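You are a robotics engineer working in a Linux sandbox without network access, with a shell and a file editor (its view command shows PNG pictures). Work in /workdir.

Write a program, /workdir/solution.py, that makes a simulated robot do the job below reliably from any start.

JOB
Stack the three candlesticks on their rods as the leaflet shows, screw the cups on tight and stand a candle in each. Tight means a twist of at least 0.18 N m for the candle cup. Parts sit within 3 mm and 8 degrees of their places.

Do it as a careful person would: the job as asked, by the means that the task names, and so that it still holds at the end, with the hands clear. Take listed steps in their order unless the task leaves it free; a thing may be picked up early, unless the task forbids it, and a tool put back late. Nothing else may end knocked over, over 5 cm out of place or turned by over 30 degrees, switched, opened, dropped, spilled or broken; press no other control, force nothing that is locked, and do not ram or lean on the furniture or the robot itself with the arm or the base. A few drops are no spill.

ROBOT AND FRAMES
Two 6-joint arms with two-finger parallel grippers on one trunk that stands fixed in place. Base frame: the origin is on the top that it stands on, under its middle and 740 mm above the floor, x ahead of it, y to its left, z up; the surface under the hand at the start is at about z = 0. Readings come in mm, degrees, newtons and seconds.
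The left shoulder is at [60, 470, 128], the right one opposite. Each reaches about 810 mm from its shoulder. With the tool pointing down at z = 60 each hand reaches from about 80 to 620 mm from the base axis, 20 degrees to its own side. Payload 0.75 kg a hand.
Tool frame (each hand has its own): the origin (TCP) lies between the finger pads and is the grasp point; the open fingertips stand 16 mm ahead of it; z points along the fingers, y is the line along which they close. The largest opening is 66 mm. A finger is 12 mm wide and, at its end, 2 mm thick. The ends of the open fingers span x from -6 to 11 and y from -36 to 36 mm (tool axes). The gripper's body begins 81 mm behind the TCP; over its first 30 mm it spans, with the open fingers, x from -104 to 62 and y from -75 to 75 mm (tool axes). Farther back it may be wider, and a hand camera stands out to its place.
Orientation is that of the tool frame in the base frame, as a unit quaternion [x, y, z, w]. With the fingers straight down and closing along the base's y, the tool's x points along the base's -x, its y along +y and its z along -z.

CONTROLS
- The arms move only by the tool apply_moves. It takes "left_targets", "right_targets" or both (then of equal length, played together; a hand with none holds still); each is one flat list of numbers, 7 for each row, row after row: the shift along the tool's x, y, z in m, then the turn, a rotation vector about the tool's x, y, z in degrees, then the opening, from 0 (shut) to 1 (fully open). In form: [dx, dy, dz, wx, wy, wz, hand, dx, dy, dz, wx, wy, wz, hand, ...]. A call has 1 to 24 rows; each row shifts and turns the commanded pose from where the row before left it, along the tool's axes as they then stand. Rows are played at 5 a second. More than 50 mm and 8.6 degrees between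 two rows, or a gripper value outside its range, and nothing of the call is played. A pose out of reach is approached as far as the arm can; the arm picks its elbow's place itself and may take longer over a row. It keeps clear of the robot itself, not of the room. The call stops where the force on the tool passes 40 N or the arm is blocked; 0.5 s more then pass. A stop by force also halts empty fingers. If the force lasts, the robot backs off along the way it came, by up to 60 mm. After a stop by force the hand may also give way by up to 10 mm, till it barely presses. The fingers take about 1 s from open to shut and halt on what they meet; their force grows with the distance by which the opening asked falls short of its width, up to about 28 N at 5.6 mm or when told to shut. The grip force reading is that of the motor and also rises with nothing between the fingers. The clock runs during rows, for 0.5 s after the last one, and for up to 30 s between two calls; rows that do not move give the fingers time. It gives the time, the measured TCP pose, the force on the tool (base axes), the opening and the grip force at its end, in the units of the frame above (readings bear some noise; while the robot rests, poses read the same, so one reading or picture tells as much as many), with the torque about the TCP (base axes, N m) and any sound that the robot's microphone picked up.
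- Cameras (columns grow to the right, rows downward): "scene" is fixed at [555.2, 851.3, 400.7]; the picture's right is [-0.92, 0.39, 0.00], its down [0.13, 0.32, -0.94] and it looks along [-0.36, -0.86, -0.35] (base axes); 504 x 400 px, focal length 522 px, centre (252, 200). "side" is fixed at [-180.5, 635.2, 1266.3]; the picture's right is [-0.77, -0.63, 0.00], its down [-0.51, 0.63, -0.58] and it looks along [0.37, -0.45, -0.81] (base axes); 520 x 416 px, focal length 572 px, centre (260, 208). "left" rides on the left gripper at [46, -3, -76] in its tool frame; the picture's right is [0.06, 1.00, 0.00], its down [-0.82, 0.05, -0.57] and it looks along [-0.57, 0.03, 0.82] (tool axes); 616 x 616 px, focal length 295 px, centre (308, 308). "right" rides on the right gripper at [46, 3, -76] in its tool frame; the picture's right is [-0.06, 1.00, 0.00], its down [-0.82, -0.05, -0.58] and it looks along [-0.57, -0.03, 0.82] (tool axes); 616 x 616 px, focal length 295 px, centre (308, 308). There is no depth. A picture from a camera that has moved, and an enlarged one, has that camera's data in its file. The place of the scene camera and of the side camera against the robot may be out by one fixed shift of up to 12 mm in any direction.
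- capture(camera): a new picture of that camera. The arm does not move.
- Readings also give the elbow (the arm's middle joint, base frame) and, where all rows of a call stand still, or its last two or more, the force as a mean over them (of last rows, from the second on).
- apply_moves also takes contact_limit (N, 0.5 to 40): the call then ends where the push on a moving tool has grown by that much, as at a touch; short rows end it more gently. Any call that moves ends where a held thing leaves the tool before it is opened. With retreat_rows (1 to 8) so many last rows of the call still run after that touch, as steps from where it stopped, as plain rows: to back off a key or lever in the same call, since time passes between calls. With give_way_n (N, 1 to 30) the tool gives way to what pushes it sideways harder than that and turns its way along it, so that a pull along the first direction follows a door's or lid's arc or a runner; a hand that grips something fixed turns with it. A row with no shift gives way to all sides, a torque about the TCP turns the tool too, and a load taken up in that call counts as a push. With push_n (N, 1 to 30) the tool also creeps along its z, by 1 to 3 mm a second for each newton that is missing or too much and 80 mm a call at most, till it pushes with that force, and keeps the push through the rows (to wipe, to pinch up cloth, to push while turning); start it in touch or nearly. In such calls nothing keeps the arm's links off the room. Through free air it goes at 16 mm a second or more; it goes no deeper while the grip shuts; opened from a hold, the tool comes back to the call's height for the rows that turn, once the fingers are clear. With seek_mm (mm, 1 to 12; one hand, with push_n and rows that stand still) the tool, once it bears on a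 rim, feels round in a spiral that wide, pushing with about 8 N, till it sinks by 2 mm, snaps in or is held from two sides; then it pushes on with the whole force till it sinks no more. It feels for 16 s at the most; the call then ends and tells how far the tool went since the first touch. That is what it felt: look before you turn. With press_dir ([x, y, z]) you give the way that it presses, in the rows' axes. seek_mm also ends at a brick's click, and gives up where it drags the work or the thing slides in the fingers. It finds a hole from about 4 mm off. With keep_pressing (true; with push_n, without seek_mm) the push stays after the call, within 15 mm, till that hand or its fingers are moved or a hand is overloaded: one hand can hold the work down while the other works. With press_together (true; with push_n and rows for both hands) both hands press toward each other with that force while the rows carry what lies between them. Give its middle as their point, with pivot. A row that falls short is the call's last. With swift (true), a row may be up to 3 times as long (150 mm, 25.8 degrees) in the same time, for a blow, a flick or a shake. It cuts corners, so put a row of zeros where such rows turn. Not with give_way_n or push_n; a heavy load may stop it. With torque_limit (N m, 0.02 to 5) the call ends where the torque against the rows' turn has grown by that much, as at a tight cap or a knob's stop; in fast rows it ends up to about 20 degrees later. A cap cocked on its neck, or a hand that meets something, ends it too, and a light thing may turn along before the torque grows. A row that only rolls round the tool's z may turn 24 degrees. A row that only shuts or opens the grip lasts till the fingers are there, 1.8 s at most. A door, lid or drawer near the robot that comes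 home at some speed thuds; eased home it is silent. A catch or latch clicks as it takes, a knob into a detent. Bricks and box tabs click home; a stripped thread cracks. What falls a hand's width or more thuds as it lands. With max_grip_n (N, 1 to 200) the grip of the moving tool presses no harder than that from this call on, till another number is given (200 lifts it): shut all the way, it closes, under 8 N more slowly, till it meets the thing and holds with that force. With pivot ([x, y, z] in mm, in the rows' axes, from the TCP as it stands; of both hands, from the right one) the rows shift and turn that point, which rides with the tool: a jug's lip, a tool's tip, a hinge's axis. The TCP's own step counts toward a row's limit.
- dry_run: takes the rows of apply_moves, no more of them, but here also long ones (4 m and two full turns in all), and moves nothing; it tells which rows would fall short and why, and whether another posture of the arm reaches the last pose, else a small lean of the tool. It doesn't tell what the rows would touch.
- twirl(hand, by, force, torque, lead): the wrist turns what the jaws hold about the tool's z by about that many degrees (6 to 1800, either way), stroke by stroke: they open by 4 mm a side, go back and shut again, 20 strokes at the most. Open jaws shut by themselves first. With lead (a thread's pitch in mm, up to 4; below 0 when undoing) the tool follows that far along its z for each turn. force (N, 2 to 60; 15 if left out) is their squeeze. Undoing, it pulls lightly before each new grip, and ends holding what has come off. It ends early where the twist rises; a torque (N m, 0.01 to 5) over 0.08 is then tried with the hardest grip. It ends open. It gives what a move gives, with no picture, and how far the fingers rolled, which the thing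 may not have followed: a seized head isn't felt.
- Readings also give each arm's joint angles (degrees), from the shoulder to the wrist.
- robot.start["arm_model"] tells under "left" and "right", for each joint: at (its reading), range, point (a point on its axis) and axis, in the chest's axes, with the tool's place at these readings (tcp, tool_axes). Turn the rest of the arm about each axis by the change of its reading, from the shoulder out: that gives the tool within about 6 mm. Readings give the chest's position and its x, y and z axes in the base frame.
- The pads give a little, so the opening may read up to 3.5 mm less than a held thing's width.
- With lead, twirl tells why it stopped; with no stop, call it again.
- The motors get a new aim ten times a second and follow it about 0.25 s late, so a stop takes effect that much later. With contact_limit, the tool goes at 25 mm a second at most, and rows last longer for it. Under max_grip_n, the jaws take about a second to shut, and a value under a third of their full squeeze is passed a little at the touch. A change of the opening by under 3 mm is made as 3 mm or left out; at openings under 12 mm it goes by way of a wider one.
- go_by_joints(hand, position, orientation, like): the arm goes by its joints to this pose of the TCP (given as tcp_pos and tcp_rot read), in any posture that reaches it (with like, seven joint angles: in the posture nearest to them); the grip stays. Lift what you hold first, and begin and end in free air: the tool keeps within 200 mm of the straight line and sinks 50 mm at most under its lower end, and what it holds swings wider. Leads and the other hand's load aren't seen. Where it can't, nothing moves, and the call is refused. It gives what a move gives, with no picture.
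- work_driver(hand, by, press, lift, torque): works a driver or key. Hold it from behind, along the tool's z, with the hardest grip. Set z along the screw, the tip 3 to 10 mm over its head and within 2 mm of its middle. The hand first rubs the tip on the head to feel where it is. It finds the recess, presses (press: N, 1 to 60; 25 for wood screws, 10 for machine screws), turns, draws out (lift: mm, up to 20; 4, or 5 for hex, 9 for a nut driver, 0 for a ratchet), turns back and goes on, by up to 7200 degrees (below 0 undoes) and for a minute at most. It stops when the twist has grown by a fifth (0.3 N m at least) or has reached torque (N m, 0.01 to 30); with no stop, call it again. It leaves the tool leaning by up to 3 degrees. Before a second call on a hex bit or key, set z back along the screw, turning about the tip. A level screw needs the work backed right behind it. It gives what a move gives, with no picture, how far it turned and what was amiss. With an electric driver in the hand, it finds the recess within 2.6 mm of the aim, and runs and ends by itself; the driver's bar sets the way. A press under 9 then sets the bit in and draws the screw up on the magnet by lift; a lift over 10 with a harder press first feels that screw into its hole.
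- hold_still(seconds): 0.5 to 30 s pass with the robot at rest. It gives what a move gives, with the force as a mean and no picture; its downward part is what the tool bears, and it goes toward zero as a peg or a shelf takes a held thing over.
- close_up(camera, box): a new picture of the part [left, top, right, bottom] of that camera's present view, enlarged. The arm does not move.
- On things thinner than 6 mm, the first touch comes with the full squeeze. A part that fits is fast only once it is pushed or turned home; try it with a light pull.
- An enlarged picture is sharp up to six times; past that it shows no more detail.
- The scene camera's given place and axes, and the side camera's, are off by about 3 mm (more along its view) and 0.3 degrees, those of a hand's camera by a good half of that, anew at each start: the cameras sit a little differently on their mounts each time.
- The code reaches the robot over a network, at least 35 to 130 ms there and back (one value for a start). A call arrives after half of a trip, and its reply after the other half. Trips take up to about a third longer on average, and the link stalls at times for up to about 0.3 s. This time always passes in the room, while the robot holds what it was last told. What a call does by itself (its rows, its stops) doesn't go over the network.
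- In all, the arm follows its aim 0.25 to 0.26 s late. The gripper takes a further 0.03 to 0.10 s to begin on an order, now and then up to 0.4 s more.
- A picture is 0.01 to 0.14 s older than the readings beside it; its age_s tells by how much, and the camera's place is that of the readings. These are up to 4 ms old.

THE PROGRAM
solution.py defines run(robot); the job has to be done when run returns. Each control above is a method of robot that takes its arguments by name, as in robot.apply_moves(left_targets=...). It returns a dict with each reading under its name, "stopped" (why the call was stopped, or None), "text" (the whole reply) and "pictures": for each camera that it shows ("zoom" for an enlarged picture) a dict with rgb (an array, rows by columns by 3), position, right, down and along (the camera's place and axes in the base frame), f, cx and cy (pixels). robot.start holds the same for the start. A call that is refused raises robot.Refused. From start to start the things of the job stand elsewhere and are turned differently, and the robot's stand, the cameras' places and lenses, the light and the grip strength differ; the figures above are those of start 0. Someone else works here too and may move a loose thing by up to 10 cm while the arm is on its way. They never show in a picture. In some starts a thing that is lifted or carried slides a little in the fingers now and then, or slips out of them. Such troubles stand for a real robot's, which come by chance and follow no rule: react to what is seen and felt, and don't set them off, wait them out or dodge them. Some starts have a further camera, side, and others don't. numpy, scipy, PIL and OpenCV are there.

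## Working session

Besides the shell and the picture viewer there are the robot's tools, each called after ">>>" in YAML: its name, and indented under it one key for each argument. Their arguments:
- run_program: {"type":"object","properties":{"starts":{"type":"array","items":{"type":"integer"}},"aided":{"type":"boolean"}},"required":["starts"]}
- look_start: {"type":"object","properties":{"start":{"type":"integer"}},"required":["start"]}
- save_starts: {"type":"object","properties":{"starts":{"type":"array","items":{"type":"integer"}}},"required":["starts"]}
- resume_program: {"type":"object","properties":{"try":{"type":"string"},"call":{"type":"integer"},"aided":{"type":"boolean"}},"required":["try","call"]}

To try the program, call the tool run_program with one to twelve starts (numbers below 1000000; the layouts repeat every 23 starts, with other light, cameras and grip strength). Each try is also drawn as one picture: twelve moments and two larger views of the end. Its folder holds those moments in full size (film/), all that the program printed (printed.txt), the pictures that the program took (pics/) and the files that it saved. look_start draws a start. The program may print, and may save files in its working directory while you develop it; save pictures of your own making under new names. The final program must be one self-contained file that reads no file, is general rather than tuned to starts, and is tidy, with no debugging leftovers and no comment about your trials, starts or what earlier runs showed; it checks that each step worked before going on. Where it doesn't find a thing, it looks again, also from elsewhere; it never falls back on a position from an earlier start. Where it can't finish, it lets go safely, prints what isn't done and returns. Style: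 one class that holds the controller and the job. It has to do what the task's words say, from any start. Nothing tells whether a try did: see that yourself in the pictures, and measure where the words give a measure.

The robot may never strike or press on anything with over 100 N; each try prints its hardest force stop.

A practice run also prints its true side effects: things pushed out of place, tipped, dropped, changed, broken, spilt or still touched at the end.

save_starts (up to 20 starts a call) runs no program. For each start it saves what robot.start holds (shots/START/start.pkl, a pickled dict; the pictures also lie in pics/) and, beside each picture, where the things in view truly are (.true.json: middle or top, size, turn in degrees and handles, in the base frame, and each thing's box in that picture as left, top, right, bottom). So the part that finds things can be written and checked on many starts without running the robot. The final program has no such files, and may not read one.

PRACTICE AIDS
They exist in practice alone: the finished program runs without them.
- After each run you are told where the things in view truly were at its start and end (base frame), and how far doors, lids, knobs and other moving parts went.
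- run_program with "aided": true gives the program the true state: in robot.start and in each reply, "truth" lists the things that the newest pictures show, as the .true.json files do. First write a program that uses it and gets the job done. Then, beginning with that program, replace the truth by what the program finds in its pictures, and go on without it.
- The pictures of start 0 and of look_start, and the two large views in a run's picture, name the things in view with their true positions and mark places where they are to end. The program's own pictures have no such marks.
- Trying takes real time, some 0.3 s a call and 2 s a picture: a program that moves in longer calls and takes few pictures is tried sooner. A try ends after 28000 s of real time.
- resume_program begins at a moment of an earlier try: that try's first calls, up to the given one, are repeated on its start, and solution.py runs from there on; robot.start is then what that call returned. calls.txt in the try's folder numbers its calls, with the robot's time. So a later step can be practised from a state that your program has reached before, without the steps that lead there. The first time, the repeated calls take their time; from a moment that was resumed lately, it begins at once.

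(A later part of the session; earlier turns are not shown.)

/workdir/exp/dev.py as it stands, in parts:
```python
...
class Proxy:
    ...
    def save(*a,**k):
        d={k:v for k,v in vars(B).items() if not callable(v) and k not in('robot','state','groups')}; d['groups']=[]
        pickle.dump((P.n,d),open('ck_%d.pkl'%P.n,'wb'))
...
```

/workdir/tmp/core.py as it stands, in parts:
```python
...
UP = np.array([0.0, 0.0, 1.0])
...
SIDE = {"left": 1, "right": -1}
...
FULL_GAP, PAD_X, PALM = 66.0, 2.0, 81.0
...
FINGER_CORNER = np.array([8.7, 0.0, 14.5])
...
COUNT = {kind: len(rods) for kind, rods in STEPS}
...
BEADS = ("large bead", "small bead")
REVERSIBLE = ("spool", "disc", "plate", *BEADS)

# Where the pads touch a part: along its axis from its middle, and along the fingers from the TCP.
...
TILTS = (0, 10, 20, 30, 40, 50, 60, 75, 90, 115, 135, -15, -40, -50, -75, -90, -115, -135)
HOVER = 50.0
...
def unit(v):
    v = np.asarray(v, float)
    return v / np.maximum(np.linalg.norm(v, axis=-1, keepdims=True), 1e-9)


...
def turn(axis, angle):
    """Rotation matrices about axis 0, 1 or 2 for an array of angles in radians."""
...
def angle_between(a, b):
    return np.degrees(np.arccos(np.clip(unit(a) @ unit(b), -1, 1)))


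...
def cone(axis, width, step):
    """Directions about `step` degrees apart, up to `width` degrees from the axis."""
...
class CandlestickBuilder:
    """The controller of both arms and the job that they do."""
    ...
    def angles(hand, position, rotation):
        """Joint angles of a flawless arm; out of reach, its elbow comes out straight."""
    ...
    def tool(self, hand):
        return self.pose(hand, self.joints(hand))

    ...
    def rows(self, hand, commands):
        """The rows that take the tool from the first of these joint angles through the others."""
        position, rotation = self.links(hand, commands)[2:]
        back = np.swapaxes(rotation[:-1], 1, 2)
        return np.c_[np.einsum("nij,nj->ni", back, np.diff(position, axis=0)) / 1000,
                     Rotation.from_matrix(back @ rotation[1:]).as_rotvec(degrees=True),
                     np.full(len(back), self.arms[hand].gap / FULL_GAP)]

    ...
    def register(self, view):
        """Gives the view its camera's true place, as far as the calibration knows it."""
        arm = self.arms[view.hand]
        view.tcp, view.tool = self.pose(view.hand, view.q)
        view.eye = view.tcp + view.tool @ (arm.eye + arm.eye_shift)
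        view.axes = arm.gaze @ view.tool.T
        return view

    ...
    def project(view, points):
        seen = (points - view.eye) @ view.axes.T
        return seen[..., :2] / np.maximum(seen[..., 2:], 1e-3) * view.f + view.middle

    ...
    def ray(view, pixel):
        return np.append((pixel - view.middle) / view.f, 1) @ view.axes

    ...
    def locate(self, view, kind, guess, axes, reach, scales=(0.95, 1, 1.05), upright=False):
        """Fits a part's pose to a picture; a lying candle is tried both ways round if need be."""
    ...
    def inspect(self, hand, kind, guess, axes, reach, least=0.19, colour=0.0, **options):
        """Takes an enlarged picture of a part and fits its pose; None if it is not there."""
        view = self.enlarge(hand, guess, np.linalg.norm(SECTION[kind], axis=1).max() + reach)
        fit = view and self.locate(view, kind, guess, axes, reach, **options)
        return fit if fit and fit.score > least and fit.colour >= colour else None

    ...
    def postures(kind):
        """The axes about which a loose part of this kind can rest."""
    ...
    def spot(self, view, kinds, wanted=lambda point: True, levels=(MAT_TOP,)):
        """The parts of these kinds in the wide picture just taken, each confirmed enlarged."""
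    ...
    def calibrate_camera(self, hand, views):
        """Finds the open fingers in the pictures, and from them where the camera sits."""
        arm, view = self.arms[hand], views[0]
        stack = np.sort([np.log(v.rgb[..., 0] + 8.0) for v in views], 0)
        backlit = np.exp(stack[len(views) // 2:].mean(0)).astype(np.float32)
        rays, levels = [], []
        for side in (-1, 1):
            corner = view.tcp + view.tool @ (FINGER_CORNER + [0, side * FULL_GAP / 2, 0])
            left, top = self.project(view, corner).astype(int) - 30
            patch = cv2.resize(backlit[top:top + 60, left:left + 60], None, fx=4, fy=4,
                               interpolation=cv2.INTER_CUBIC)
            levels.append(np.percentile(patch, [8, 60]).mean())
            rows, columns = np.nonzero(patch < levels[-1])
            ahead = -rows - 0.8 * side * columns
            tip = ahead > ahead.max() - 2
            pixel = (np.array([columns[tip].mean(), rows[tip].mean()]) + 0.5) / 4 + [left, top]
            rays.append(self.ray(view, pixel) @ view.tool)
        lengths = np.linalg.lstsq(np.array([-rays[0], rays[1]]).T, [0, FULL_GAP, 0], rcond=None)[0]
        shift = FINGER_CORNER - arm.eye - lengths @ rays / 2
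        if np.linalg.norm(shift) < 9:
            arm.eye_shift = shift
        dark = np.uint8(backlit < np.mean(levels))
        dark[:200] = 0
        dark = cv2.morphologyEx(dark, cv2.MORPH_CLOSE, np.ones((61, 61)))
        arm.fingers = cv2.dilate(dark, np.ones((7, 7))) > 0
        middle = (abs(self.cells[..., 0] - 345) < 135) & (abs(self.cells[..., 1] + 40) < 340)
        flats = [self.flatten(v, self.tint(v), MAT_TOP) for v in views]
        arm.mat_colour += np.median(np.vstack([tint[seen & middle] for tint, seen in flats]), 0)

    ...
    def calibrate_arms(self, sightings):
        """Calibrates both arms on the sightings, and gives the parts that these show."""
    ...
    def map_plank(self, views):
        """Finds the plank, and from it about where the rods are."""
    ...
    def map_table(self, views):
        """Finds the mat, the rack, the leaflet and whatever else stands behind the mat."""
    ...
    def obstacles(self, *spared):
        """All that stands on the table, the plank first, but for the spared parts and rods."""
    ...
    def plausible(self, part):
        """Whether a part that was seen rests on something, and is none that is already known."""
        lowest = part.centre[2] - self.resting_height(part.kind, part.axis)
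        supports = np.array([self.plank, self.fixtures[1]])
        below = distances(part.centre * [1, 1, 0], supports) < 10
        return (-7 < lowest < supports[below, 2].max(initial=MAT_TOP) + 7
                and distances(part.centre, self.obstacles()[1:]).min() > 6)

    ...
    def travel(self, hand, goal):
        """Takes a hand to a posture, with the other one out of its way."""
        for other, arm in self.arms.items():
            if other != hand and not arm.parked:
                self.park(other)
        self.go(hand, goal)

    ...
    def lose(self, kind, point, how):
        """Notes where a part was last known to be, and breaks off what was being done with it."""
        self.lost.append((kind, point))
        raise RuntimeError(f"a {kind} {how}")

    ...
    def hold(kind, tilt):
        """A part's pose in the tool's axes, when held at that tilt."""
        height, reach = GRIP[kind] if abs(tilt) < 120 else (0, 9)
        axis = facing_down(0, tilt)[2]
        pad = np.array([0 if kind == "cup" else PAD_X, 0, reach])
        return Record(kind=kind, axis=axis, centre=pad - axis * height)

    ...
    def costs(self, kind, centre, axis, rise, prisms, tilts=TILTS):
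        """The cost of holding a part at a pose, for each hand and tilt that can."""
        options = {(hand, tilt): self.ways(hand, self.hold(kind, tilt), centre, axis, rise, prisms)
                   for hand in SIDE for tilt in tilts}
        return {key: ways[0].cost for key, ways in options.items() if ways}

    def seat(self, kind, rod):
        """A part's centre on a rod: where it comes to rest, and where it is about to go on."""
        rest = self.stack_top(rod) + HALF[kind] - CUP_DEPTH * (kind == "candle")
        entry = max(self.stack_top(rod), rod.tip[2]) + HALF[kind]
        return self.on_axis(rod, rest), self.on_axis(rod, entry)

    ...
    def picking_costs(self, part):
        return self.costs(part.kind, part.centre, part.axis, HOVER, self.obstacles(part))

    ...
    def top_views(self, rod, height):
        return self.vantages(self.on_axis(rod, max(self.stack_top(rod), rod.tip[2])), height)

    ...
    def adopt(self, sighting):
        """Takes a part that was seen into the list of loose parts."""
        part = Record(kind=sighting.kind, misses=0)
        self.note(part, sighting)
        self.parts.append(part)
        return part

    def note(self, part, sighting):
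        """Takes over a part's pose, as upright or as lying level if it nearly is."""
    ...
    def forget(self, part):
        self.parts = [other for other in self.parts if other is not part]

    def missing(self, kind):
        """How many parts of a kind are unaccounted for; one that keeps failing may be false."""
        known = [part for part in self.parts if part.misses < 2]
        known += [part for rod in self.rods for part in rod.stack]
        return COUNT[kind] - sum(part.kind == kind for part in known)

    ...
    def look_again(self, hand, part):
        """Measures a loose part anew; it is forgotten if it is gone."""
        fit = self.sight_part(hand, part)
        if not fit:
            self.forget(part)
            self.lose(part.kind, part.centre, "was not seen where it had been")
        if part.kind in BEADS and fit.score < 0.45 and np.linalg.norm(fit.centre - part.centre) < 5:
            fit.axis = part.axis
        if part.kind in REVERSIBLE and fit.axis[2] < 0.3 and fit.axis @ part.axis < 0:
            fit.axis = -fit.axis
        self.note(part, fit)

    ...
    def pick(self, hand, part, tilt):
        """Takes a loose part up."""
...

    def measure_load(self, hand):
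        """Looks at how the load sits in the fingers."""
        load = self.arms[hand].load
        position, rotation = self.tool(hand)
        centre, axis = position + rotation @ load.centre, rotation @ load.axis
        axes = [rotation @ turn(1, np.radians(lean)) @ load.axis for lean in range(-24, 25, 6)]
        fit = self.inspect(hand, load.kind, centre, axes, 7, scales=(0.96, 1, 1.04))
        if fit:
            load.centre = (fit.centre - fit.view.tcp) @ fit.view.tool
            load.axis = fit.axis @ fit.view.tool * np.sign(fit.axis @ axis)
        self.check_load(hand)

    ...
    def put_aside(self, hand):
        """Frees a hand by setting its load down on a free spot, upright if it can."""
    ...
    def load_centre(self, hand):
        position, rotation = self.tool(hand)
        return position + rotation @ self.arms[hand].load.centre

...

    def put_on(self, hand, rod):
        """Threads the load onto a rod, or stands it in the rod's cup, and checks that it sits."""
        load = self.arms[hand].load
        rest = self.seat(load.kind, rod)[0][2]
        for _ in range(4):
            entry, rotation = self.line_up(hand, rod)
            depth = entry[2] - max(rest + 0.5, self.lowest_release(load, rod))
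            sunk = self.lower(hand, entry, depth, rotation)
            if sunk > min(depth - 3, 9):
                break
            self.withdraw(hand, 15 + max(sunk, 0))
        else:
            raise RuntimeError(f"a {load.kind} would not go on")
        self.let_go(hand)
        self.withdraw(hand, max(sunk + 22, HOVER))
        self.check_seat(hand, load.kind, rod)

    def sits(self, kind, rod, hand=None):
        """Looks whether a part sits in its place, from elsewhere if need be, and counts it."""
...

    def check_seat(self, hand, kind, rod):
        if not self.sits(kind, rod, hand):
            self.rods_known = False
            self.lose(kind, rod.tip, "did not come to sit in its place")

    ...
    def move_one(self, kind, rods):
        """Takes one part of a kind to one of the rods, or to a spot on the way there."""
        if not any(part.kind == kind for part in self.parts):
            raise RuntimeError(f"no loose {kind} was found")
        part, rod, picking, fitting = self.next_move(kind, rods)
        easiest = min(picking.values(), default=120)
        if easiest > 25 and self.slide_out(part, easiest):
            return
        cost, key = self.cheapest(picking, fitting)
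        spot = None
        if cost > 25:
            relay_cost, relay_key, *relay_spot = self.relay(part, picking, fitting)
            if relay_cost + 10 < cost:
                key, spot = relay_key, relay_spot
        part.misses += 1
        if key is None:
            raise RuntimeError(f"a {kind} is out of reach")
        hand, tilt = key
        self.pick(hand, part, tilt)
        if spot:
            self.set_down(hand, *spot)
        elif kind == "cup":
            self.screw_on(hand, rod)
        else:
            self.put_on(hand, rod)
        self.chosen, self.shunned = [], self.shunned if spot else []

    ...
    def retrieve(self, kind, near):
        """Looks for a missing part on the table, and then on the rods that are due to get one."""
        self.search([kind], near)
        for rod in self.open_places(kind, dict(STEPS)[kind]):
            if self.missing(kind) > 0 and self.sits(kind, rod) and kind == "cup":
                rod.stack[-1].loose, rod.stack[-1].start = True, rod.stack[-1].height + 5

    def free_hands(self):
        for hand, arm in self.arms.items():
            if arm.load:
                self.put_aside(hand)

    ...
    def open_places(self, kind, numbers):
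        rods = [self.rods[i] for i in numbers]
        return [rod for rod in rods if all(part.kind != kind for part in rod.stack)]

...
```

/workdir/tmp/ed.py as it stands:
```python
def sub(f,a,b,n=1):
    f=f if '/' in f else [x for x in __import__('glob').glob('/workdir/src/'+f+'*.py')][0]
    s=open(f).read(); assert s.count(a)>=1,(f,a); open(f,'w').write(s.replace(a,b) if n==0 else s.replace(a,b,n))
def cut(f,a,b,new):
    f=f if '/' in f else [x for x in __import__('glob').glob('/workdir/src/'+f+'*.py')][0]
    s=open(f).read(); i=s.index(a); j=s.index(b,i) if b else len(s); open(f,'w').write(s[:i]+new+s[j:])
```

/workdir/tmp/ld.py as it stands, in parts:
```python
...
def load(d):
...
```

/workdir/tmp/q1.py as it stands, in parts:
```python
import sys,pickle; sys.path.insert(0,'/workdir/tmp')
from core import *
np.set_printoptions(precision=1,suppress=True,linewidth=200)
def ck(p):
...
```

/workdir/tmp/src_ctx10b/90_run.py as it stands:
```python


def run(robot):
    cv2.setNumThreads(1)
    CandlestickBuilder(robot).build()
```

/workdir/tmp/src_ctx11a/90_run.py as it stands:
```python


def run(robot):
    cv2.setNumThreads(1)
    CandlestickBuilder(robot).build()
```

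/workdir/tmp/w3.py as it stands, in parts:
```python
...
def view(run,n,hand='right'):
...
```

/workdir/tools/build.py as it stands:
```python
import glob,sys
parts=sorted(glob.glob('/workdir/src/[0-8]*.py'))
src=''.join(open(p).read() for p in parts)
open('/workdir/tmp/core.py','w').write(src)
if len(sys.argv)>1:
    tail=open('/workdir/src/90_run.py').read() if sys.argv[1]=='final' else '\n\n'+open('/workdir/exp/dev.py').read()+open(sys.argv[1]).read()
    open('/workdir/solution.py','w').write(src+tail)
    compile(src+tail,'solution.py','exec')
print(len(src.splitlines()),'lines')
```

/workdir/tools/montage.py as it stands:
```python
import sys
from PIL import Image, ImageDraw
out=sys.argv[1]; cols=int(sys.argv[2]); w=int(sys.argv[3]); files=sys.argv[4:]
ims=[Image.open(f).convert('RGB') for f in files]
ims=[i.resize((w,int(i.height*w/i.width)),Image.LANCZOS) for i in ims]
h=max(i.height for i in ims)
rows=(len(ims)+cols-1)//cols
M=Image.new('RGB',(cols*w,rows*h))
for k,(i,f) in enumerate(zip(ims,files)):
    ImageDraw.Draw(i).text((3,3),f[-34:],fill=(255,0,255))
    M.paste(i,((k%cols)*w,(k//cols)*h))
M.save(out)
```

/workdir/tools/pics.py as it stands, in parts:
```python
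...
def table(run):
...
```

```bash
cd /workdir; export OMP_NUM_THREADS=1; cat > tmp/replay.py <<'E'
# offline replay of the survey of a final-build run from its saved pictures
import sys,json,pickle; sys.path.insert(0,'/workdir/tmp'); sys.path.insert(0,'/workdir/tools')
from core import *
from pics import table
from PIL import Image
np.set_printoptions(precision=1,suppress=True,linewidth=200)
class Fake: pass
def mk(B,hand,f):
    j=json.load(open(f[:-4]+'.json')); arm=B.arms[hand]
    A=np.array([j['right'],j['down'],j['along']]); u,_,w=np.linalg.svd(A.T@arm.gaze); R=u@w
    q=B.angles(hand,np.array(j['position'])-R@arm.eye,R)
    return B.register(Record(hand=hand,q=q,rgb=np.array(Image.open(f).convert('RGB')),f=j['f'],middle=np.r_[j['cx'],j['cy']],file=f))
if __name__=='__main__':
    run=sys.argv[1]; r=Fake(); r.start=pickle.load(open(f'shots/{run.split("start")[1]}/start.pkl','rb'))
    B=CandlestickBuilder(r); calls,fs=table(run); wide=[i for i,f in enumerate(fs) if 'zoom' not in f][:32]
    views,sightings=[],[]
    for h,hand in enumerate(SIDE):
        w=wide[16*h:16*h+16]
        B.calibrate_camera(hand,[mk(B,hand,fs[i]) for i in w[:4]]); print(hand,'eye_shift',B.arms[hand].eye_shift)
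        for i in w[4:]:
            v=mk(B,hand,fs[i]); views.append(v); zs=[]; k=i+1
            while 'zoom' in fs[k] and calls[k][0]==calls[k-1][0]+1: zs.append(fs[k]); k+=1
            def enl(hand,centre,reach):
                c=[mk(B,hand,z) for z in zs]
                d=[np.linalg.norm(B.project(x,centre)-308) for x in c]
                return c[int(np.argmin(d))] if d and min(d)<200 else None
            B.enlarge=enl; sightings+=B.spot(v,COUNT)
    groups=B.calibrate_arms(sightings); B.map_table(views); B.map_plank(views)
    for g in groups:
        if g.support>.25 and B.missing(g.kind)>0 and B.plausible(g): B.groups.append(g); B.adopt(g); print(g.kind,g.centre,g.axis,len(g.sightings))
    for hand in SIDE: print(hand,np.degrees(B.arms[hand].errors[:3]),np.degrees(B.arms[hand].errors[3,:3]),B.arms[hand].errors[3,3:])
    for g in B.groups:
        for s in g.sightings: s.view.rgb=None
    pickle.dump((0,{k:v for k,v in vars(B).items() if not callable(v) and k not in('robot','state')}),open('tmp/ck_%s.pkl'%run,'wb'))
E
sleep 5; ls shots/314; time python3 tmp/replay.py 051_start314; python3 - <<'E'
import sys; sys.path.insert(0,'/workdir/tmp')
from q1 import *
B=ck('/workdir/runs/049_start291/ck_1257.pkl')
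for hand in SIDE: print(hand,B.arms[hand].eye_shift,np.degrees(B.arms[hand].errors[:3]),np.degrees(B.arms[hand].errors[3,:3]),B.arms[hand].errors[3,3:])
E
```

```text
pics
start.pkl
left eye_shift [ 1.9 -1.4 -4.5]
right eye_shift [-5.4 -0.1  3.9]
plate [298.8 177.7  13.8] [ 0. -0.  1.] 9
cup [391.7 338.4  27.3] [ 0. -0.  1.] 8
plate [503.2 327.9  13.4] [ 0. -0.  1.] 8
spool [ 275. -147.   25.] [ 0. -0.  1.] 7
cup [339.1 -90.4  25.4] [ 0. -0.  1.] 8
disc [191.7 135.4  14.6] [ 0. -0.  1.] 5
cup [ 379.7 -253.    25.8] [ 0. -0.  1.] 6
disc [ 195.8 -238.8   13.6] [-0. -0.  1.] 5
large bead [403.8 419.8  25.9] [ 0. -0.  1.] 5
foot [331.  249.4  21.2] [ 0. -0.  1.] 7
large bead [498.5 239.6  23.7] [ 0. -0.  1.] 6
plate [ 461.6 -375.9   13.2] [ 0. -0.  1.] 6
candle [ 498.8 -224.2   48.4] [-0. -0.  1.] 6
small bead [190.4 452.9  12.5] [ 0. -0.  1.] 4
disc [166.8 231.1  12.8] [-0.3 -0.   0.9] 4
foot [ 489.7 -140.4   19.3] [-0. -0.  1.] 7
foot [318.7 403.2  22.1] [ 0. -0.  1.] 5
large bead [ 204.4 -384.    24.1] [-0. -0.  1.] 3
candle [ 253.  -522.    10.1] [ 0. -1.  0.] 3
candle [ 124.7 -149.3   11. ] [-1. -0. -0.] 1
left [[ 0.   0.2 -0.6  0.2 -1.  -1.3]
 [ 0.2 -0.   0.   0.1 -0.1 -0. ]
 [ 0.1  0.1 -0.  -0.  -0.3  0. ]] [0.2 0.4 0. ] [1.8 1.8 1.1]
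right [[ 1.2  1.5 -2.5  0.1  1.9  1.3]
 [-1.5 -0.2 -1.4 -3.1  0.4 -0.8]
 [-0.9 -0.3 -0.9  0.   1.9 -0.4]] [-0.1  0.1  0.4] [ -1.8  -1.8 -10.2]
left [ 1.4 -0.4 -1.9] [[-0.   0.2  1.   0.4 -1.1 -1.2]
 [ 0.2  0.4 -0.1  0.6 -1.4  0.1]
 [-0.  -0.7 -0.2 -0.2 -1.2  0.1]] [-0.1  0.  -0. ] [ 0.1 -0.4  2.4]
right [ 1.   1.1 -1.3] [[ 0.1  0.1 -0.2 -0.4  0.9  1.1]
 [-0.2 -0.2 -0.3  0.3 -1.  -0. ]
 [-0.4 -0.3 -0.2 -0.1 -0.5 -0.1]] [0.2 0.3 0. ] [-0.1  0.4 -2.6]
real	1m31.521s
user	1m31.112s
sys	0m0.651s
```

```bash
cd /workdir; export OMP_NUM_THREADS=1; cat > tmp/w6.py <<'E'
from replay import *
import glob,os
for d in sorted(glob.glob('runs/04[579]_*')):
    f=sorted(glob.glob(d+'/ck_*.pkl'),key=lambda f:int(f.split('_')[-1][:-4]))[0]
    n,s=pickle.load(open(f,'rb'))
    print(d[5:],*[f"{s['arms'][h].eye_shift} {np.abs(np.degrees(s['arms'][h].errors[1:3])).max():.1f} {np.abs(s['arms'][h].errors[3,3:]).max():.1f} |" for h in SIDE])
run='051_start314'; r=Fake(); r.start=pickle.load(open('shots/314/start.pkl','rb'))
B=CandlestickBuilder(r); calls,fs=table(run); wide=[i for i,f in enumerate(fs) if 'zoom' not in f][:32]; rows=[]
for h,hand in enumerate(SIDE):
    views=[mk(B,hand,fs[i]) for i in wide[16*h:16*h+4]]; view=views[0]
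    stack = np.sort([np.log(v.rgb[..., 0] + 8.0) for v in views], 0)
    backlit = np.exp(stack[len(views) // 2:].mean(0)).astype(np.float32)
    for side in (-1,1):
        corner = view.tcp + view.tool @ (FINGER_CORNER + [0, side * FULL_GAP / 2, 0])
        left, top = B.project(view, corner).astype(int) - 30
        patch = cv2.resize(backlit[top:top + 60, left:left + 60], None, fx=4, fy=4, interpolation=cv2.INTER_CUBIC)
        lv=np.percentile(patch, [8, 60]).mean(); rr,cc=np.nonzero(patch<lv); ahead=-rr-.8*side*cc; tip=ahead>ahead.max()-2
        im=np.dstack([np.clip(patch,0,255).astype(np.uint8)]*3).copy(); cv2.circle(im,(int(cc[tip].mean()),int(rr[tip].mean())),3,(255,0,0),-1); cv2.circle(im,(120,120),2,(0,0,255),-1)
        rows.append(np.hstack([im]+[cv2.resize(v.rgb[top:top+60,left:left+60],None,fx=4,fy=4,interpolation=cv2.INTER_CUBIC) for v in views]))
Image.fromarray(np.vstack(rows)).save('tmp/m.png')
E
python3 tmp/w6.py
```

```text
045_start234 [-1.2 -0.5 -3. ] 0.5 1.7 | [-2.3  1.1  1. ] 0.5 1.7 |
045_start235 [ 1.5  0.1 -1.5] 0.9 0.8 | [ 0.2 -1.6 -1.7] 1.3 0.8 |
045_start241 [-2.2  0.1  3.1] 0.5 2.5 | [-1.2 -0.4 -2.4] 0.7 2.5 |
045_start242 [ 1.6  1.6 -2.8] 0.7 1.7 | [ 2.5  1.6 -1.1] 1.4 3.2 |
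045_start243 [0.6 1.4 0. ] 0.9 2.2 | [-1.8  0.1  0.9] 0.6 2.2 |
045_start244 [ 1.7  1.6 -3.4] 0.9 2.1 | [ 1.3 -0.6 -2.8] 0.9 1.7 |
045_start245 [-1.9 -0.1  0.8] 0.9 1.3 | [ 3.1  1.9 -3.7] 0.7 2.2 |
045_start250 [ 0.5  0.8 -2.1] 0.7 2.2 | [-1.  -1.7 -1.9] 0.8 2.2 |
045_start251 [-1.3  0.2  3.9] 0.8 4.9 | [-0.4  0.2  1.2] 1.0 2.1 |
045_start252 [-3.5  1.5  1.7] 1.1 2.9 | [ 2.1 -0.  -3.9] 1.0 7.2 |
047_start253 [ 2.1  0.9 -3. ] 1.0 4.5 | [ 0.8 -0.8 -2.6] 0.9 4.5 |
047_start254 [-1.2 -0.6 -0.6] 0.9 1.0 | [1.7 1.8 3. ] 0.8 1.7 |
047_start255 [-0.2 -1.9  0.8] 0.6 3.3 | [ 0.7 -1.9  0.2] 0.8 1.7 |
047_start256 [-0.9  1.9  0.2] 0.8 3.9 | [-0.8  0.4 -0. ] 1.0 1.5 |
047_start259 [ 0.7 -0.2 -1.2] 0.5 1.3 | [-0.3  1.2  0.4] 0.7 2.1 |
047_start260 [ 1.3 -0.  -0.9] 1.0 0.7 | [-1.4  0.8  1.3] 0.5 2.5 |
047_start261 [-0.9  0.8 -3.5] 0.6 3.1 | [-0.6 -0.9 -0.2] 0.6 3.1 |
047_start262 [-1.3  1.9  3.5] 0.9 6.1 | [0. 0. 0.] 1.1 8.6 |
047_start263 [ 0.6  2.  -2.4] 0.5 4.2 | [ 1.7 -0.2  0.3] 0.8 4.2 |
047_start269 [ 0.3 -0.8  1.4] 0.6 2.5 | [ 0.1 -0.8 -1.1] 0.9 4.9 |
049_start277 [-0.4  0.5 -0.7] 0.9 1.2 | [-2.1  1.2 -0.3] 0.5 1.7 |
049_start278 [-1.3 -0.5  3.4] 0.5 1.8 | [ 0.2 -0.6  1.5] 0.5 1.8 |
049_start282 [-2.4 -0.   1.2] 0.5 2.7 | [-2.4 -2.6  4.1] 0.6 2.2 |
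049_start284 [ 0.5 -0.1  0.1] 0.9 2.4 | [-1.   0.2 -0.2] 1.1 2.4 |
049_start285 [-1.1 -1.1  1. ] 0.5 2.2 | [0. 0. 0.] 1.0 2.4 |
049_start291 [ 1.4 -0.4 -1.9] 1.4 2.4 | [ 1.   1.1 -1.3] 1.0 2.6 |
049_start293 [-0.2  0.7 -0.8] 0.6 4.0 | [-1.1  2.6 -0.1] 0.8 3.3 |
049_start294 [ 0.8  0.1 -3.8] 0.7 2.3 | [ 0.6 -1.6  1.3] 0.5 1.9 |
049_start295 [-0.1 -2.   1.2] 0.5 1.6 | [ 0.8  1.2 -1.6] 0.7 3.2 |
049_start296 [-0.1 -1.6  2.6] 0.8 4.0 | [-0.7  2.2  1.6] 0.8 3.4 |
```

View /workdir/tmp/m.png

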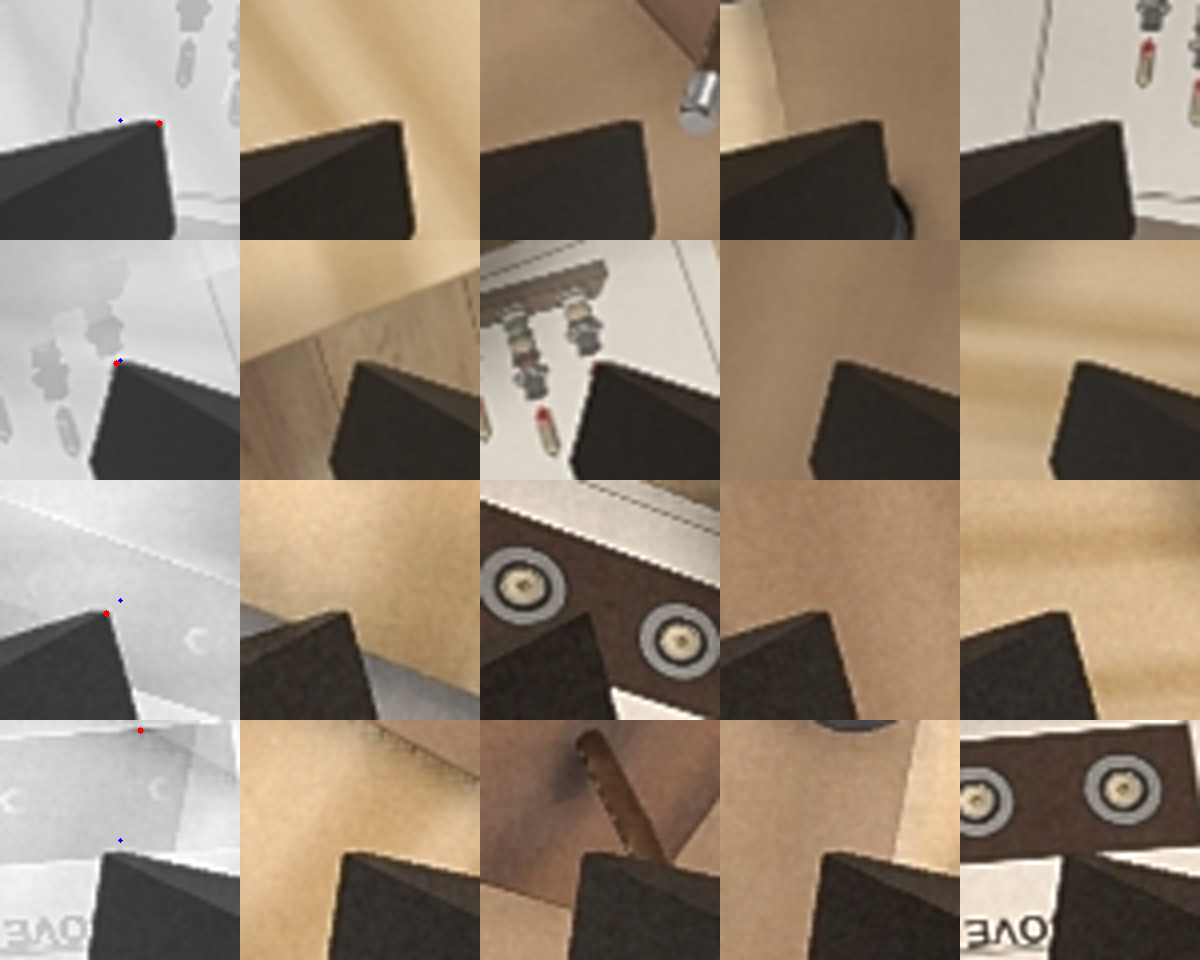

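>>> save_starts:
  starts: [310,311,312,313,315,316,317,318,319,262,285,251,252,282,245,241]

```text
shots/310: start.pkl, pics/000_scene.true.json, pics/000_right.true.json, pics/000_left.true.json, pics/000_side.true.json
shots/311: start.pkl, pics/000_scene.true.json, pics/000_right.true.json, pics/000_left.true.json, pics/000_side.true.json
shots/312: start.pkl, pics/000_scene.true.json, pics/000_right.true.json, pics/000_left.true.json, pics/000_side.true.json
shots/313: start.pkl, pics/000_scene.true.json, pics/000_right.true.json, pics/000_left.true.json, pics/000_side.true.json
shots/315: start.pkl, pics/000_scene.true.json, pics/000_right.true.json, pics/000_left.true.json, pics/000_side.true.json
shots/316: start.pkl, pics/000_scene.true.json, pics/000_right.true.json, pics/000_left.true.json, pics/000_side.true.json
shots/317: start.pkl, pics/000_scene.true.json, pics/000_right.true.json, pics/000_left.true.json, pics/000_side.true.json
shots/318: start.pkl, pics/000_scene.true.json, pics/000_right.true.json, pics/000_left.true.json, pics/000_side.true.json
shots/319: start.pkl, pics/000_scene.true.json, pics/000_right.true.json, pics/000_left.true.json, pics/000_side.true.json
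shots/262: start.pkl, pics/000_scene.true.json, pics/000_right.true.json, pics/000_left.true.json, pics/000_side.true.json
shots/285: start.pkl, pics/000_scene.true.json, pics/000_right.true.json, pics/000_left.true.json, pics/000_side.true.json
shots/251: start.pkl, pics/000_scene.true.json, pics/000_right.true.json, pics/000_left.true.json, pics/000_side.true.json
shots/252: start.pkl, pics/000_scene.true.json, pics/000_right.true.json, pics/000_left.true.json, pics/000_side.true.json
shots/282: start.pkl, pics/000_scene.true.json, pics/000_right.true.json, pics/000_left.true.json, pics/000_side.true.json
shots/245: start.pkl, pics/000_scene.true.json, pics/000_right.true.json, pics/000_left.true.json, pics/000_side.true.json
shots/241: start.pkl, pics/000_scene.true.json, pics/000_right.true.json, pics/000_left.true.json, pics/000_side.true.json
```

```bash
cd /workdir; export OMP_NUM_THREADS=1; cat > tmp/w7.py <<'E'
from replay import *
from q1 import ck
B=ck('tmp/ck_051_start314.pkl')
for n in (1207,1233,1236,1242):
    import glob
    v=mk(B,'right',glob.glob(f'runs/051_start314/pics/{n}_*.png')[0]); r=B.ray(v,np.array([308,308])); g=v.eye+r*(20-v.eye[2])/r[2]
    ax=unit((1 if n==1236 else -1)*v.axes[1]*[1,1,0])
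    f=B.locate(v,'candle',g,np.vstack([ax,B.postures('candle')]),22,scales=(.9,.95,1,1.05,1.1)); print(n,'%.2f'%f.score,f.centre,'tilt %.1f'%angle_between(f.axis,UP),'box',g)
    p=Record(kind='candle',misses=0); B.note(p,f); B.parts=[p]; print('    ',{k:round(c) for k,c in B.picking_costs(p).items()})
E
python3 tmp/w7.py; cp tmp/core.py tmp/core_old.py
python3 - <<'E'
import sys; sys.path.insert(0,'/workdir/tmp')
from ed import *
sub('40','''            rows, columns = np.nonzero(patch < levels[-1])
''','''            blobs = cv2.connectedComponents(np.uint8(patch < levels[-1]))[1]
            rows, columns = np.nonzero(blobs == np.bincount(blobs[blobs > 0]).argmax())
''')
E
python3 tools/build.py; cat > tmp/w8.py <<'E'
from replay import *
import core_old,glob
for s in [310,311,312,313,314,315,316,317,318,319,262,285,251,252,282,245,241]:
    run=glob.glob('runs/0[45]*_start%d'%s); run=[r for r in run if r[5:8] in('045','047','049','051')][0][5:]
    r=Fake(); r.start=pickle.load(open(f'shots/{s}/start.pkl','rb')); calls,fs=table(run); wide=[i for i,f in enumerate(fs) if 'zoom' not in f][:32]; out=[]
    for h,hand in enumerate(SIDE):
        for C in (core_old.CandlestickBuilder,CandlestickBuilder):
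            B=C(r); B.calibrate_camera(hand,[mk(B,hand,fs[i]) for i in wide[16*h:16*h+4]]); out.append(B.arms[hand].eye_shift)
        B=C(r); B.calibrate_camera(hand,[mk(B,hand,fs[i]) for i in wide[16*h:16*h+16]]); out.append(B.arms[hand].eye_shift)
    print(s,*out)
E
python3 tmp/w8.py
```

```text
1207 0.57 [ 242.1 -136.4    6.6] tilt 90.8 box [ 245.7 -148.8   20. ]
     {}
1233 0.58 [ 382.6 -145.9   15. ] tilt 88.4 box [ 386.5 -149.7   20. ]
     {('left', 135): 80, ('right', 50): 18, ('right', 60): 13, ('right', 75): 7, ('right', 90): 2, ('right', 115): 7, ('right', 135): 81, ('right', -40): 30, ('right', -50): 24, ('right', -75): 9, ('right', -90): 2, ('right', -115): 10}
1236 0.35 [ 389.6 -158.1   11.2] tilt 89.9 box [ 377.8 -142.7   20. ]
     {('right', 90): 66, ('right', -90): 54}
1242 0.55 [ 383.  -145.7   15.3] tilt 88.1 box [ 389.4 -158.5   20. ]
     {('left', 135): 63, ('right', 50): 13, ('right', 60): 10, ('right', 75): 5, ('right', 90): 2, ('right', 115): 6, ('right', 135): 64, ('right', -40): 22, ('right', -50): 18, ('right', -75): 7, ('right', -90): 2, ('right', -115): 9}
2038 lines
310 [2.1 0.8 0.4] [2.1 0.8 0.4] [2.1 0.8 0.4] [ 2.2  0.8 -2.9] [ 2.2  0.8 -2.9] [ 2.2  0.8 -2.9]
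311 [ 0.5  0.2 -1.7] [ 0.5  0.2 -1.7] [ 0.5  0.1 -1.6] [0.  0.8 0.9] [0.  0.8 0.9] [0.  0.8 0.9]
312 [-3.8  0.3  0.7] [-3.8  0.3  0.7] [-3.8  0.3  0.7] [-1.9  1.1  2.7] [-1.9  1.1  2.7] [-1.9  1.1  2.7]
313 [-0.9 -0.2 -1.2] [-0.9 -0.2 -1.2] [-0.9 -0.2 -1.3] [ 0.1 -0.1 -1.9] [ 0.1 -0.1 -1.9] [ 0.1 -0.1 -1.9]
314 [ 1.9 -1.4 -4.5] [ 1.9 -1.4 -4.5] [ 1.9 -1.4 -4.5] [-5.4 -0.1  3.9] [0.8 1.3 0.5] [0.8 1.3 0.5]
315 [-1.8 -2.2 -0.7] [-1.8 -2.2 -0.7] [-1.8 -2.2 -0.7] [-0.9 -1.3 -0.7] [-0.9 -1.3 -0.7] [-0.9 -1.3 -0.8]
316 [ 0. -0. -1.] [ 0. -0. -1.] [-0.  -0.1 -0.9] [ 0.2 -0.  -1.5] [ 0.2 -0.  -1.5] [ 0.2 -0.  -1.5]
317 [-0.6  1.1 -1. ] [-0.6  1.1 -1. ] [-0.6  1.2 -1. ] [ 1.9 -0.7 -5.4] [ 1.9 -0.7 -5.4] [ 1.9 -0.7 -5.5]
318 [-2.2 -1.4 -1.8] [-2.2 -1.4 -1.8] [-2.2 -1.4 -1.9] [ 1.   0.  -2.7] [ 1.   0.  -2.7] [ 1.   0.  -2.7]
319 [ 2.1  0.9 -4. ] [ 2.1  0.9 -4. ] [ 2.  1. -4.] [-0.8  1.  -1.7] [-0.8  1.  -1.7] [-0.8  1.  -1.7]
262 [-1.3  1.9  3.5] [-1.3  1.9  3.5] [-1.2  1.9  3.4] [0. 0. 0.] [ 1.  -2.1 -2.1] [ 1.  -2.  -2.1]
285 [-1.1 -1.1  1. ] [-1.1 -1.1  1. ] [-1.1 -1.1  1. ] [0. 0. 0.] [-0.5 -1.5  2. ] [-0.5 -1.5  1.9]
251 [-1.3  0.2  3.9] [-1.3  0.2  3.9] [-1.3  0.1  3.9] [-0.4  0.2  1.2] [-0.4  0.2  1.2] [-0.4  0.2  1.2]
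252 [-3.5  1.5  1.7] [-3.5  1.5  1.7] [-3.5  1.5  1.7] [ 2.1 -0.  -3.9] [ 2.1 -0.  -3.9] [ 2.1 -0.  -3.8]
282 [-2.4 -0.   1.2] [-2.4 -0.   1.2] [-2.4 -0.   1.2] [-2.4 -2.6  4.1] [-2.4 -2.6  4.1] [-2.4 -2.6  4.1]
245 [-1.9 -0.1  0.8] [-1.9 -0.1  0.8] [-1.9 -0.1  0.8] [ 3.1  1.9 -3.7] [ 3.1  1.9 -3.7] [ 3.   1.9 -3.7]
241 [-2.2  0.1  3.1] [-2.2  0.1  3.1] [-2.2  0.1  3.1] [-1.2 -0.4 -2.4] [-1.2 -0.4 -2.4] [-1.2 -0.4 -2.4]
```

```bash
cd /workdir; export OMP_NUM_THREADS=1; (python3 tmp/replay.py 051_start313 > tmp/rp313.txt 2>&1 &) ; sleep 2; python3 - <<'E'
import sys; sys.path.insert(0,'/workdir/tmp')
from ed import *
sub('60','''        axes = [rotation @ turn(1, np.radians(lean)) @ load.axis for lean in range(-24, 25, 6)]
        fit = self.inspect(hand, load.kind, centre, axes, 7, scales=(0.96, 1, 1.04))
''','''        axes = rotation @ turn(1, np.radians(np.arange(-48, 49, 6))) @ load.axis
        if jolted:
            fit = self.inspect(hand, load.kind, centre, axes, 12, scales=(0.88, 0.94, 1))
        else:
            fit = self.inspect(hand, load.kind, centre, axes[4:-4], 7, scales=(0.96, 1, 1.04))
''')
sub('60','''    def measure_load(self, hand):
        """Looks at how the load sits in the fingers."""
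''','''    def measure_load(self, hand, jolted=False):
        """Looks at how the load sits in the fingers; a jolted one may have moved far in them."""
''')
sub('60','''            if sunk > min(depth - 3, 9):
                break
''','''            if sunk > 9 and (load.kind not in FLAT or self.went_on(hand, entry)):
                break
''')
sub('60','''    def put_on(self, hand, rod):
''','''    def went_on(self, hand, entry):
        """Whether the load sank with the hand, rather than sliding or tipping in the fingers."""
        self.measure_load(hand, jolted=True)
        tilt = angle_between(self.tool(hand)[1] @ self.arms[hand].load.axis, UP)
        return tilt < 15 and self.load_centre(hand)[2] < entry[2] - 8

    def put_on(self, hand, rod):
''')
sub('60','''    def check_seat(self, hand, kind, rod):
''','''    def take_off(self, kind, rod):
        """Looks for a part that has caught on top of a rod, and sets it down on the table."""
        entry = self.seat(kind, rod)[1]
        for way in self.top_views(rod, 50):
            self.travel(way.hand, way.q)
            fit = self.inspect(way.hand, kind, entry - UP * 4, cone(UP, 55, 11), 14, 0.3, 0.1)
            if not fit or np.linalg.norm(fit.centre - entry) > 20:
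                continue
            if angle_between(fit.axis, UP) < 12 and fit.centre[2] < entry[2] - 3:
                return
            part = self.adopt(fit)
            picking = self.picking_costs(part)
            try:
                hand, tilt = min(picking, key=picking.get)
                self.pick(hand, part, tilt)
            except (RuntimeError, ValueError):
                self.forget(part)
                self.lose(kind, entry, "could not be taken off a rod")
            self.put_aside(hand)
            return

    def check_seat(self, hand, kind, rod):
''')
sub('10','''REVERSIBLE = ("spool", "disc", "plate", *BEADS)
''','''FLAT = ("disc", "plate")
REVERSIBLE = ("spool", *FLAT, *BEADS)
''')
sub('70','''            raise RuntimeError(f"a {kind} is out of reach")
''','''            self.forget(part)
            self.lose(kind, part.centre, "seems to be out of reach")
''')
sub('70','''                rod.stack[-1].loose, rod.stack[-1].start = True, rod.stack[-1].height + 5
''','''                rod.stack[-1].loose, rod.stack[-1].start = True, rod.stack[-1].height + 5
            if self.missing(kind) > 0 and self.open_places(kind, [rod]):
                self.take_off(kind, rod)
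''')
E
cat tmp/ed.py | head -20; grep -n "open_places" src/*; grep -c . runs/049_start291/log.txt; grep -h "lower" runs/04[79]_*/log.txt | awk '{print int($3), $5}' | sort -n | awk '{if(!($1 in m)||$2<m[$1])m[$1]=$2; n[$1]++} END{for(k in m)print k,n[k],m[k]}' | sort -n | tr '\n' ';'
```

```text
def sub(f,a,b,n=1):
    f=f if '/' in f else [x for x in __import__('glob').glob('/workdir/src/'+f+'*.py')][0]
    s=open(f).read(); assert s.count(a)>=1,(f,a); open(f,'w').write(s.replace(a,b) if n==0 else s.replace(a,b,n))
def cut(f,a,b,new):
    f=f if '/' in f else [x for x in __import__('glob').glob('/workdir/src/'+f+'*.py')][0]
    s=open(f).read(); i=s.index(a); j=s.index(b,i) if b else len(s); open(f,'w').write(s[:i]+new+s[j:])
src/70_job.py:46:        for rod in self.open_places(kind, dict(STEPS)[kind]):
src/70_job.py:49:            if self.missing(kind) > 0 and self.open_places(kind, [rod]):
src/70_job.py:74:    def open_places(self, kind, numbers):
src/70_job.py:83:        rods = self.open_places(kind, numbers)
src/70_job.py:102:            count = len(self.open_places(kind, numbers) if self.rods else numbers)
424
13 2 13.16;14 2 14.82;15 26 -0.74;16 23 12.97;17 6 14.80;20 57 14.43;32 40 0.38;41 19 37.70;53 19 51.85;64 38 63.49;85 19 84.12;88 40 84.92;92 4 91.76;93 4 93.11;94 5 93.67;97 2 96.40;98 5 96.73;111 3 111.07;112 4 110.82;113 3 112.07;114 1 112.95;115 1 116.14;116 4 116.46;117 2 117.92;119 1 117.86;
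```

```bash
cd /workdir; export OMP_NUM_THREADS=1; python3 - <<'E'
import sys; sys.path.insert(0,'/workdir/tmp')
from ed import *
cut('60','''            part = self.adopt(fit)
            picking = self.picking_costs(part)''','''    def check_seat(''','''            part = self.adopt(fit)
            holds = self.costs(kind, part.centre, part.axis, HOVER, self.obstacles(part), TILTS[:5])
            hand, tilt = min(holds, key=holds.get, default=(way.hand, 0))
            try:
                self.pick(hand, part, tilt)
            except RuntimeError as setback:
                self.forget(part)
                self.lose(kind, entry, f"could not be taken off a rod ({setback})")
            self.put_aside(hand)
            return

''')
cut('70','''            if self.missing(kind) > 0 and self.sits(kind, rod) and kind == "cup":''','''    def free_hands''','''            if self.missing(kind) <= 0:
                return
            if not self.sits(kind, rod):
                self.take_off(kind, rod)
            elif kind == "cup":
                rod.stack[-1].loose, rod.stack[-1].start = True, rod.stack[-1].height + 5

''')
E
python3 tools/build.py; python3 tmp/lint.py; cat tmp/rp313.txt; cat > tmp/w9.py <<'E'
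from replay import *
from q1 import ck
import glob,time
B=ck('tmp/ck_051_start313.pkl')
calls,fs=table('051_start313'); at={c[0]:f for c,f in zip(calls,fs)}
def handof(f):
    j=json.load(open(f[:-4]+'.json')); return j
for c,kind in ((689,'plate'),(691,'plate'),(665,'plate'),(667,'plate'),(644+1,'plate'),(647,'plate')):
    best=None
    for hand in SIDE:
        v=mk(B,hand,at[c])
        for t in (0,10,20,30):
            L=B.hold(kind,t); f=B.locate(v,kind,v.tcp+v.tool@L.centre,[v.tool@L.axis],7)
            if np.isfinite(f.score) and (best is None or f.score>best[0].score+.02) and v.q[2]>.5 and abs(v.q[0])<1.36: best=f,v,hand
    f,v,hand=best; cen=(f.centre-v.tcp)@v.tool; ax=f.axis@v.tool; print(c,hand,'%.2f'%f.score,cen,ax,'world tilt %.1f'%angle_between(f.axis,UP))
    for dl,dz,dx in ((0,0,0),(20,0,0),(-20,0,0),(40,0,0),(-40,0,0),(0,8,0),(0,14,0),(30,8,4),(-30,8,-4)):
        axes=v.tool@turn(1,np.radians(np.arange(-48,49,6)+dl))@ax; t=time.time()
        g=B.locate(v,kind,v.tcp+v.tool@(cen+[dx,0,dz]),axes,12,scales=(.88,.94,1))
        print('    ',dl,dz,'%.2f'%g.score,'err %.1f %.1f'%(np.linalg.norm(g.centre-f.centre),angle_between(g.axis,f.axis)),end='')
    print(' %.2fs'%(time.time()-t))
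for c in (704,706,708,710,715,725):
    for hand in SIDE:
        v=mk(B,hand,at[c]); 
        if abs(v.q[0])>1.36 or v.q[2]<.4: continue
        e=np.array([*B.rods[int(np.argmin([r.tip[1] for r in B.rods]))].tip[:2],135.])+[-7,-15,0]
        g=B.locate(v,'plate',e-UP*4,cone(UP,55,11),14); print(c,hand,'%.2f %.2f'%(g.score,g.colour),g.centre,g.axis,'%.0f'%angle_between(g.axis,UP),e)
E
python3 tmp/w9.py
```

```text
2074 lines
157 methods
unused method __init__
no doc __init__ 11
unread attrs []Traceback (most recent call last):
  File "/workdir/tmp/w9.py", line 4, in <module>
    B=ck('tmp/ck_051_start313.pkl')
  File "/workdir/tmp/q1.py", line 5, in ck
    B=CandlestickBuilder.__new__(CandlestickBuilder); n,d=pickle.load(open(p,'rb')); B.__dict__.update(d); B.barred=lambda g,w:False; return B
                                                                      ~~~~^^^^^^^^
FileNotFoundError: [Errno 2] No such file or directory: 'tmp/ck_051_start313.pkl'
```

```bash
cd /workdir; export OMP_NUM_THREADS=1; while pgrep -f replay.py >/dev/null && [ ! -f tmp/ck_051_start313.pkl ]; do sleep 2; done; sleep 1; cat tmp/rp313.txt; python3 tmp/w9.py
```

```text
left eye_shift [-0.9 -0.2 -1.2]
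right eye_shift [ 0.1 -0.1 -1.9]
plate [436.  -75.7  13.9] [0. 0. 1.] 9
plate [323.5 195.5  14. ] [0. 0. 1.] 9
candle [ 471.2 -272.    50.2] [-0.  0.  1.] 8
foot [ 323.6 -213.4   21.8] [0. 0. 1.] 8
cup [454.4 201.2  26.6] [-0. -0.  1.] 8
plate [282.7 277.6  14.4] [0. 0. 1.] 7
large bead [179.5 -36.5  26.2] [0. 0. 1.] 6
foot [225.5  59.6  20.9] [0. 0. 1.] 8
disc [507.1 266.3  14.8] [-0. -0.  1.] 7
cup [435.7 304.5  26.9] [-0. -0.  1.] 7
small bead [223.8 389.3  18.4] [-0.  0.  1.] 5
cup [ 350.9 -446.    28.6] [ 0. -0.  1.] 5
foot [373.1 330.   21. ] [-0. -0.  1.] 7
large bead [343.4 420.5  25. ] [0. 0. 1.] 4
spool [ 466.1 -421.5   26.9] [ 0. -0.  1.] 4
candle [ 278.4 -482.5   40.6] [0. 0. 1.] 4
large bead [254.  555.1  16.5] [-0. -0.  1.] 2
candle [ 226.2 -519.7   12.3] [-0. -1.  0.] 2
disc [158.3 308.9  10.3] [-0.3 -0.   1. ] 2
disc [ 167.1 -312.4   17. ] [-0.4  0.   0.9] 2
left [[-0.4 -0.7  1.8  0.  -2.7 -2.7]
 [-0.3  0.4 -0.1 -0.4  0.   0.1]
 [ 0.3  0.  -0.2  0.1  0.3 -0.2]] [ 0.3  0.5 -0.2] [-1.1 -0.1  8.2]
right [[-0.3  0.1  0.8 -0.1 -1.2  4.4]
 [ 0.5  0.1  0.1  0.4 -0.1  0.3]
 [ 0.  -0.  -0.  -0.  -0.3 -0. ]] [ 0.1  0.  -0.1] [1.1 0.1 5.4]
689 right 0.56 [ 2.5  0.1 12.9] [-0.3  0.  -0.9] world tilt 0.7
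     0 0 0.56 err 0.0 0.0     20 0 0.56 err 0.0 0.1     -20 0 0.56 err 0.0 0.0     40 0 0.56 err 0.0 0.0     -40 0 0.56 err 0.0 0.0     0 8 0.56 err 0.0 0.0     0 14 0.56 err 0.0 0.0     30 8 0.56 err 0.0 0.0     -30 8 0.56 err 0.0 0.0 0.07s
691 right 0.52 [ 2.5  0.1 12.9] [-0.3  0.  -0.9] world tilt 0.8
     0 0 0.52 err 0.0 0.0     20 0 0.52 err 0.0 0.0     -20 0 0.52 err 0.0 0.0     40 0 0.52 err 0.0 0.0     -40 0 0.52 err 0.0 0.0     0 8 0.52 err 0.0 0.0     0 14 0.52 err 0.0 0.0     30 8 0.52 err 0.0 0.0     -30 8 0.52 err 0.0 0.0 0.07s
665 left 0.49 [ 3.5  0.1 12.5] [-0.3 -0.  -0.9] world tilt 1.0
     0 0 0.49 err 0.0 0.0     20 0 0.49 err 0.0 0.0     -20 0 0.49 err 0.0 0.0     40 0 0.49 err 0.0 0.0     -40 0 0.49 err 0.0 0.0     0 8 0.50 err 0.0 0.0     0 14 0.49 err 0.0 0.0     30 8 0.49 err 0.0 0.0     -30 8 0.49 err 0.0 0.0 0.06s
667 left 0.49 [ 3.5  0.1 12.6] [-0.3 -0.  -0.9] world tilt 0.2
     0 0 0.49 err 0.0 0.0     20 0 0.49 err 0.0 0.0     -20 0 0.49 err 0.0 0.0     40 0 0.49 err 0.0 0.0     -40 0 0.49 err 0.1 0.0     0 8 0.49 err 0.0 0.0     0 14 0.49 err 0.0 0.0     30 8 0.49 err 0.0 0.0     -30 8 0.49 err 0.0 0.0 0.07s
645 left 0.46 [ 3.1  0.2 12. ] [-0.2 -0.  -1. ] world tilt 0.8
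     0 0 0.46 err 0.0 0.0     20 0 0.46 err 0.0 0.0     -20 0 0.46 err 0.0 0.0     40 0 0.46 err 0.0 0.0     -40 0 0.46 err 0.0 0.0     0 8 0.46 err 0.0 0.0     0 14 0.46 err 0.0 0.0     30 8 0.45 err 0.0 0.0     -30 8 0.46 err 0.0 0.0 0.07s
647 left 0.51 [ 2.8  0.2 12.1] [-0.2 -0.  -1. ] world tilt 0.4
     0 0 0.51 err 0.0 0.0     20 0 0.51 err 0.0 0.0     -20 0 0.51 err 0.0 0.0     40 0 0.51 err 0.0 0.0     -40 0 0.51 err 0.0 0.0     0 8 0.51 err 0.0 0.0     0 14 0.50 err 0.0 0.0     30 8 0.51 err 0.0 0.0     -30 8 0.51 err 0.0 0.0 0.07s
704 right 0.16 0.45 [ 303.7 -123.2  136.4] [0.4 0.6 0.7] 48 [ 309.3 -131.2  135. ]
706 right 0.34 0.20 [ 313.2 -124.7  134.3] [0.3 0.6 0.7] 44 [ 309.3 -131.2  135. ]
708 right 0.33 0.20 [ 313.6 -124.6  133.6] [0.3 0.6 0.7] 44 [ 309.3 -131.2  135. ]
710 right 0.25 0.32 [ 310.  -121.   123.4] [0.2 0.7 0.7] 49 [ 309.3 -131.2  135. ]
715 right 0.53 0.54 [ 313.  -124.2  131.1] [0.3 0.7 0.7] 46 [ 309.3 -131.2  135. ]
725 right 0.57 0.25 [ 314.4 -124.7  130.9] [0.3 0.7 0.7] 47 [ 309.3 -131.2  135. ]
```

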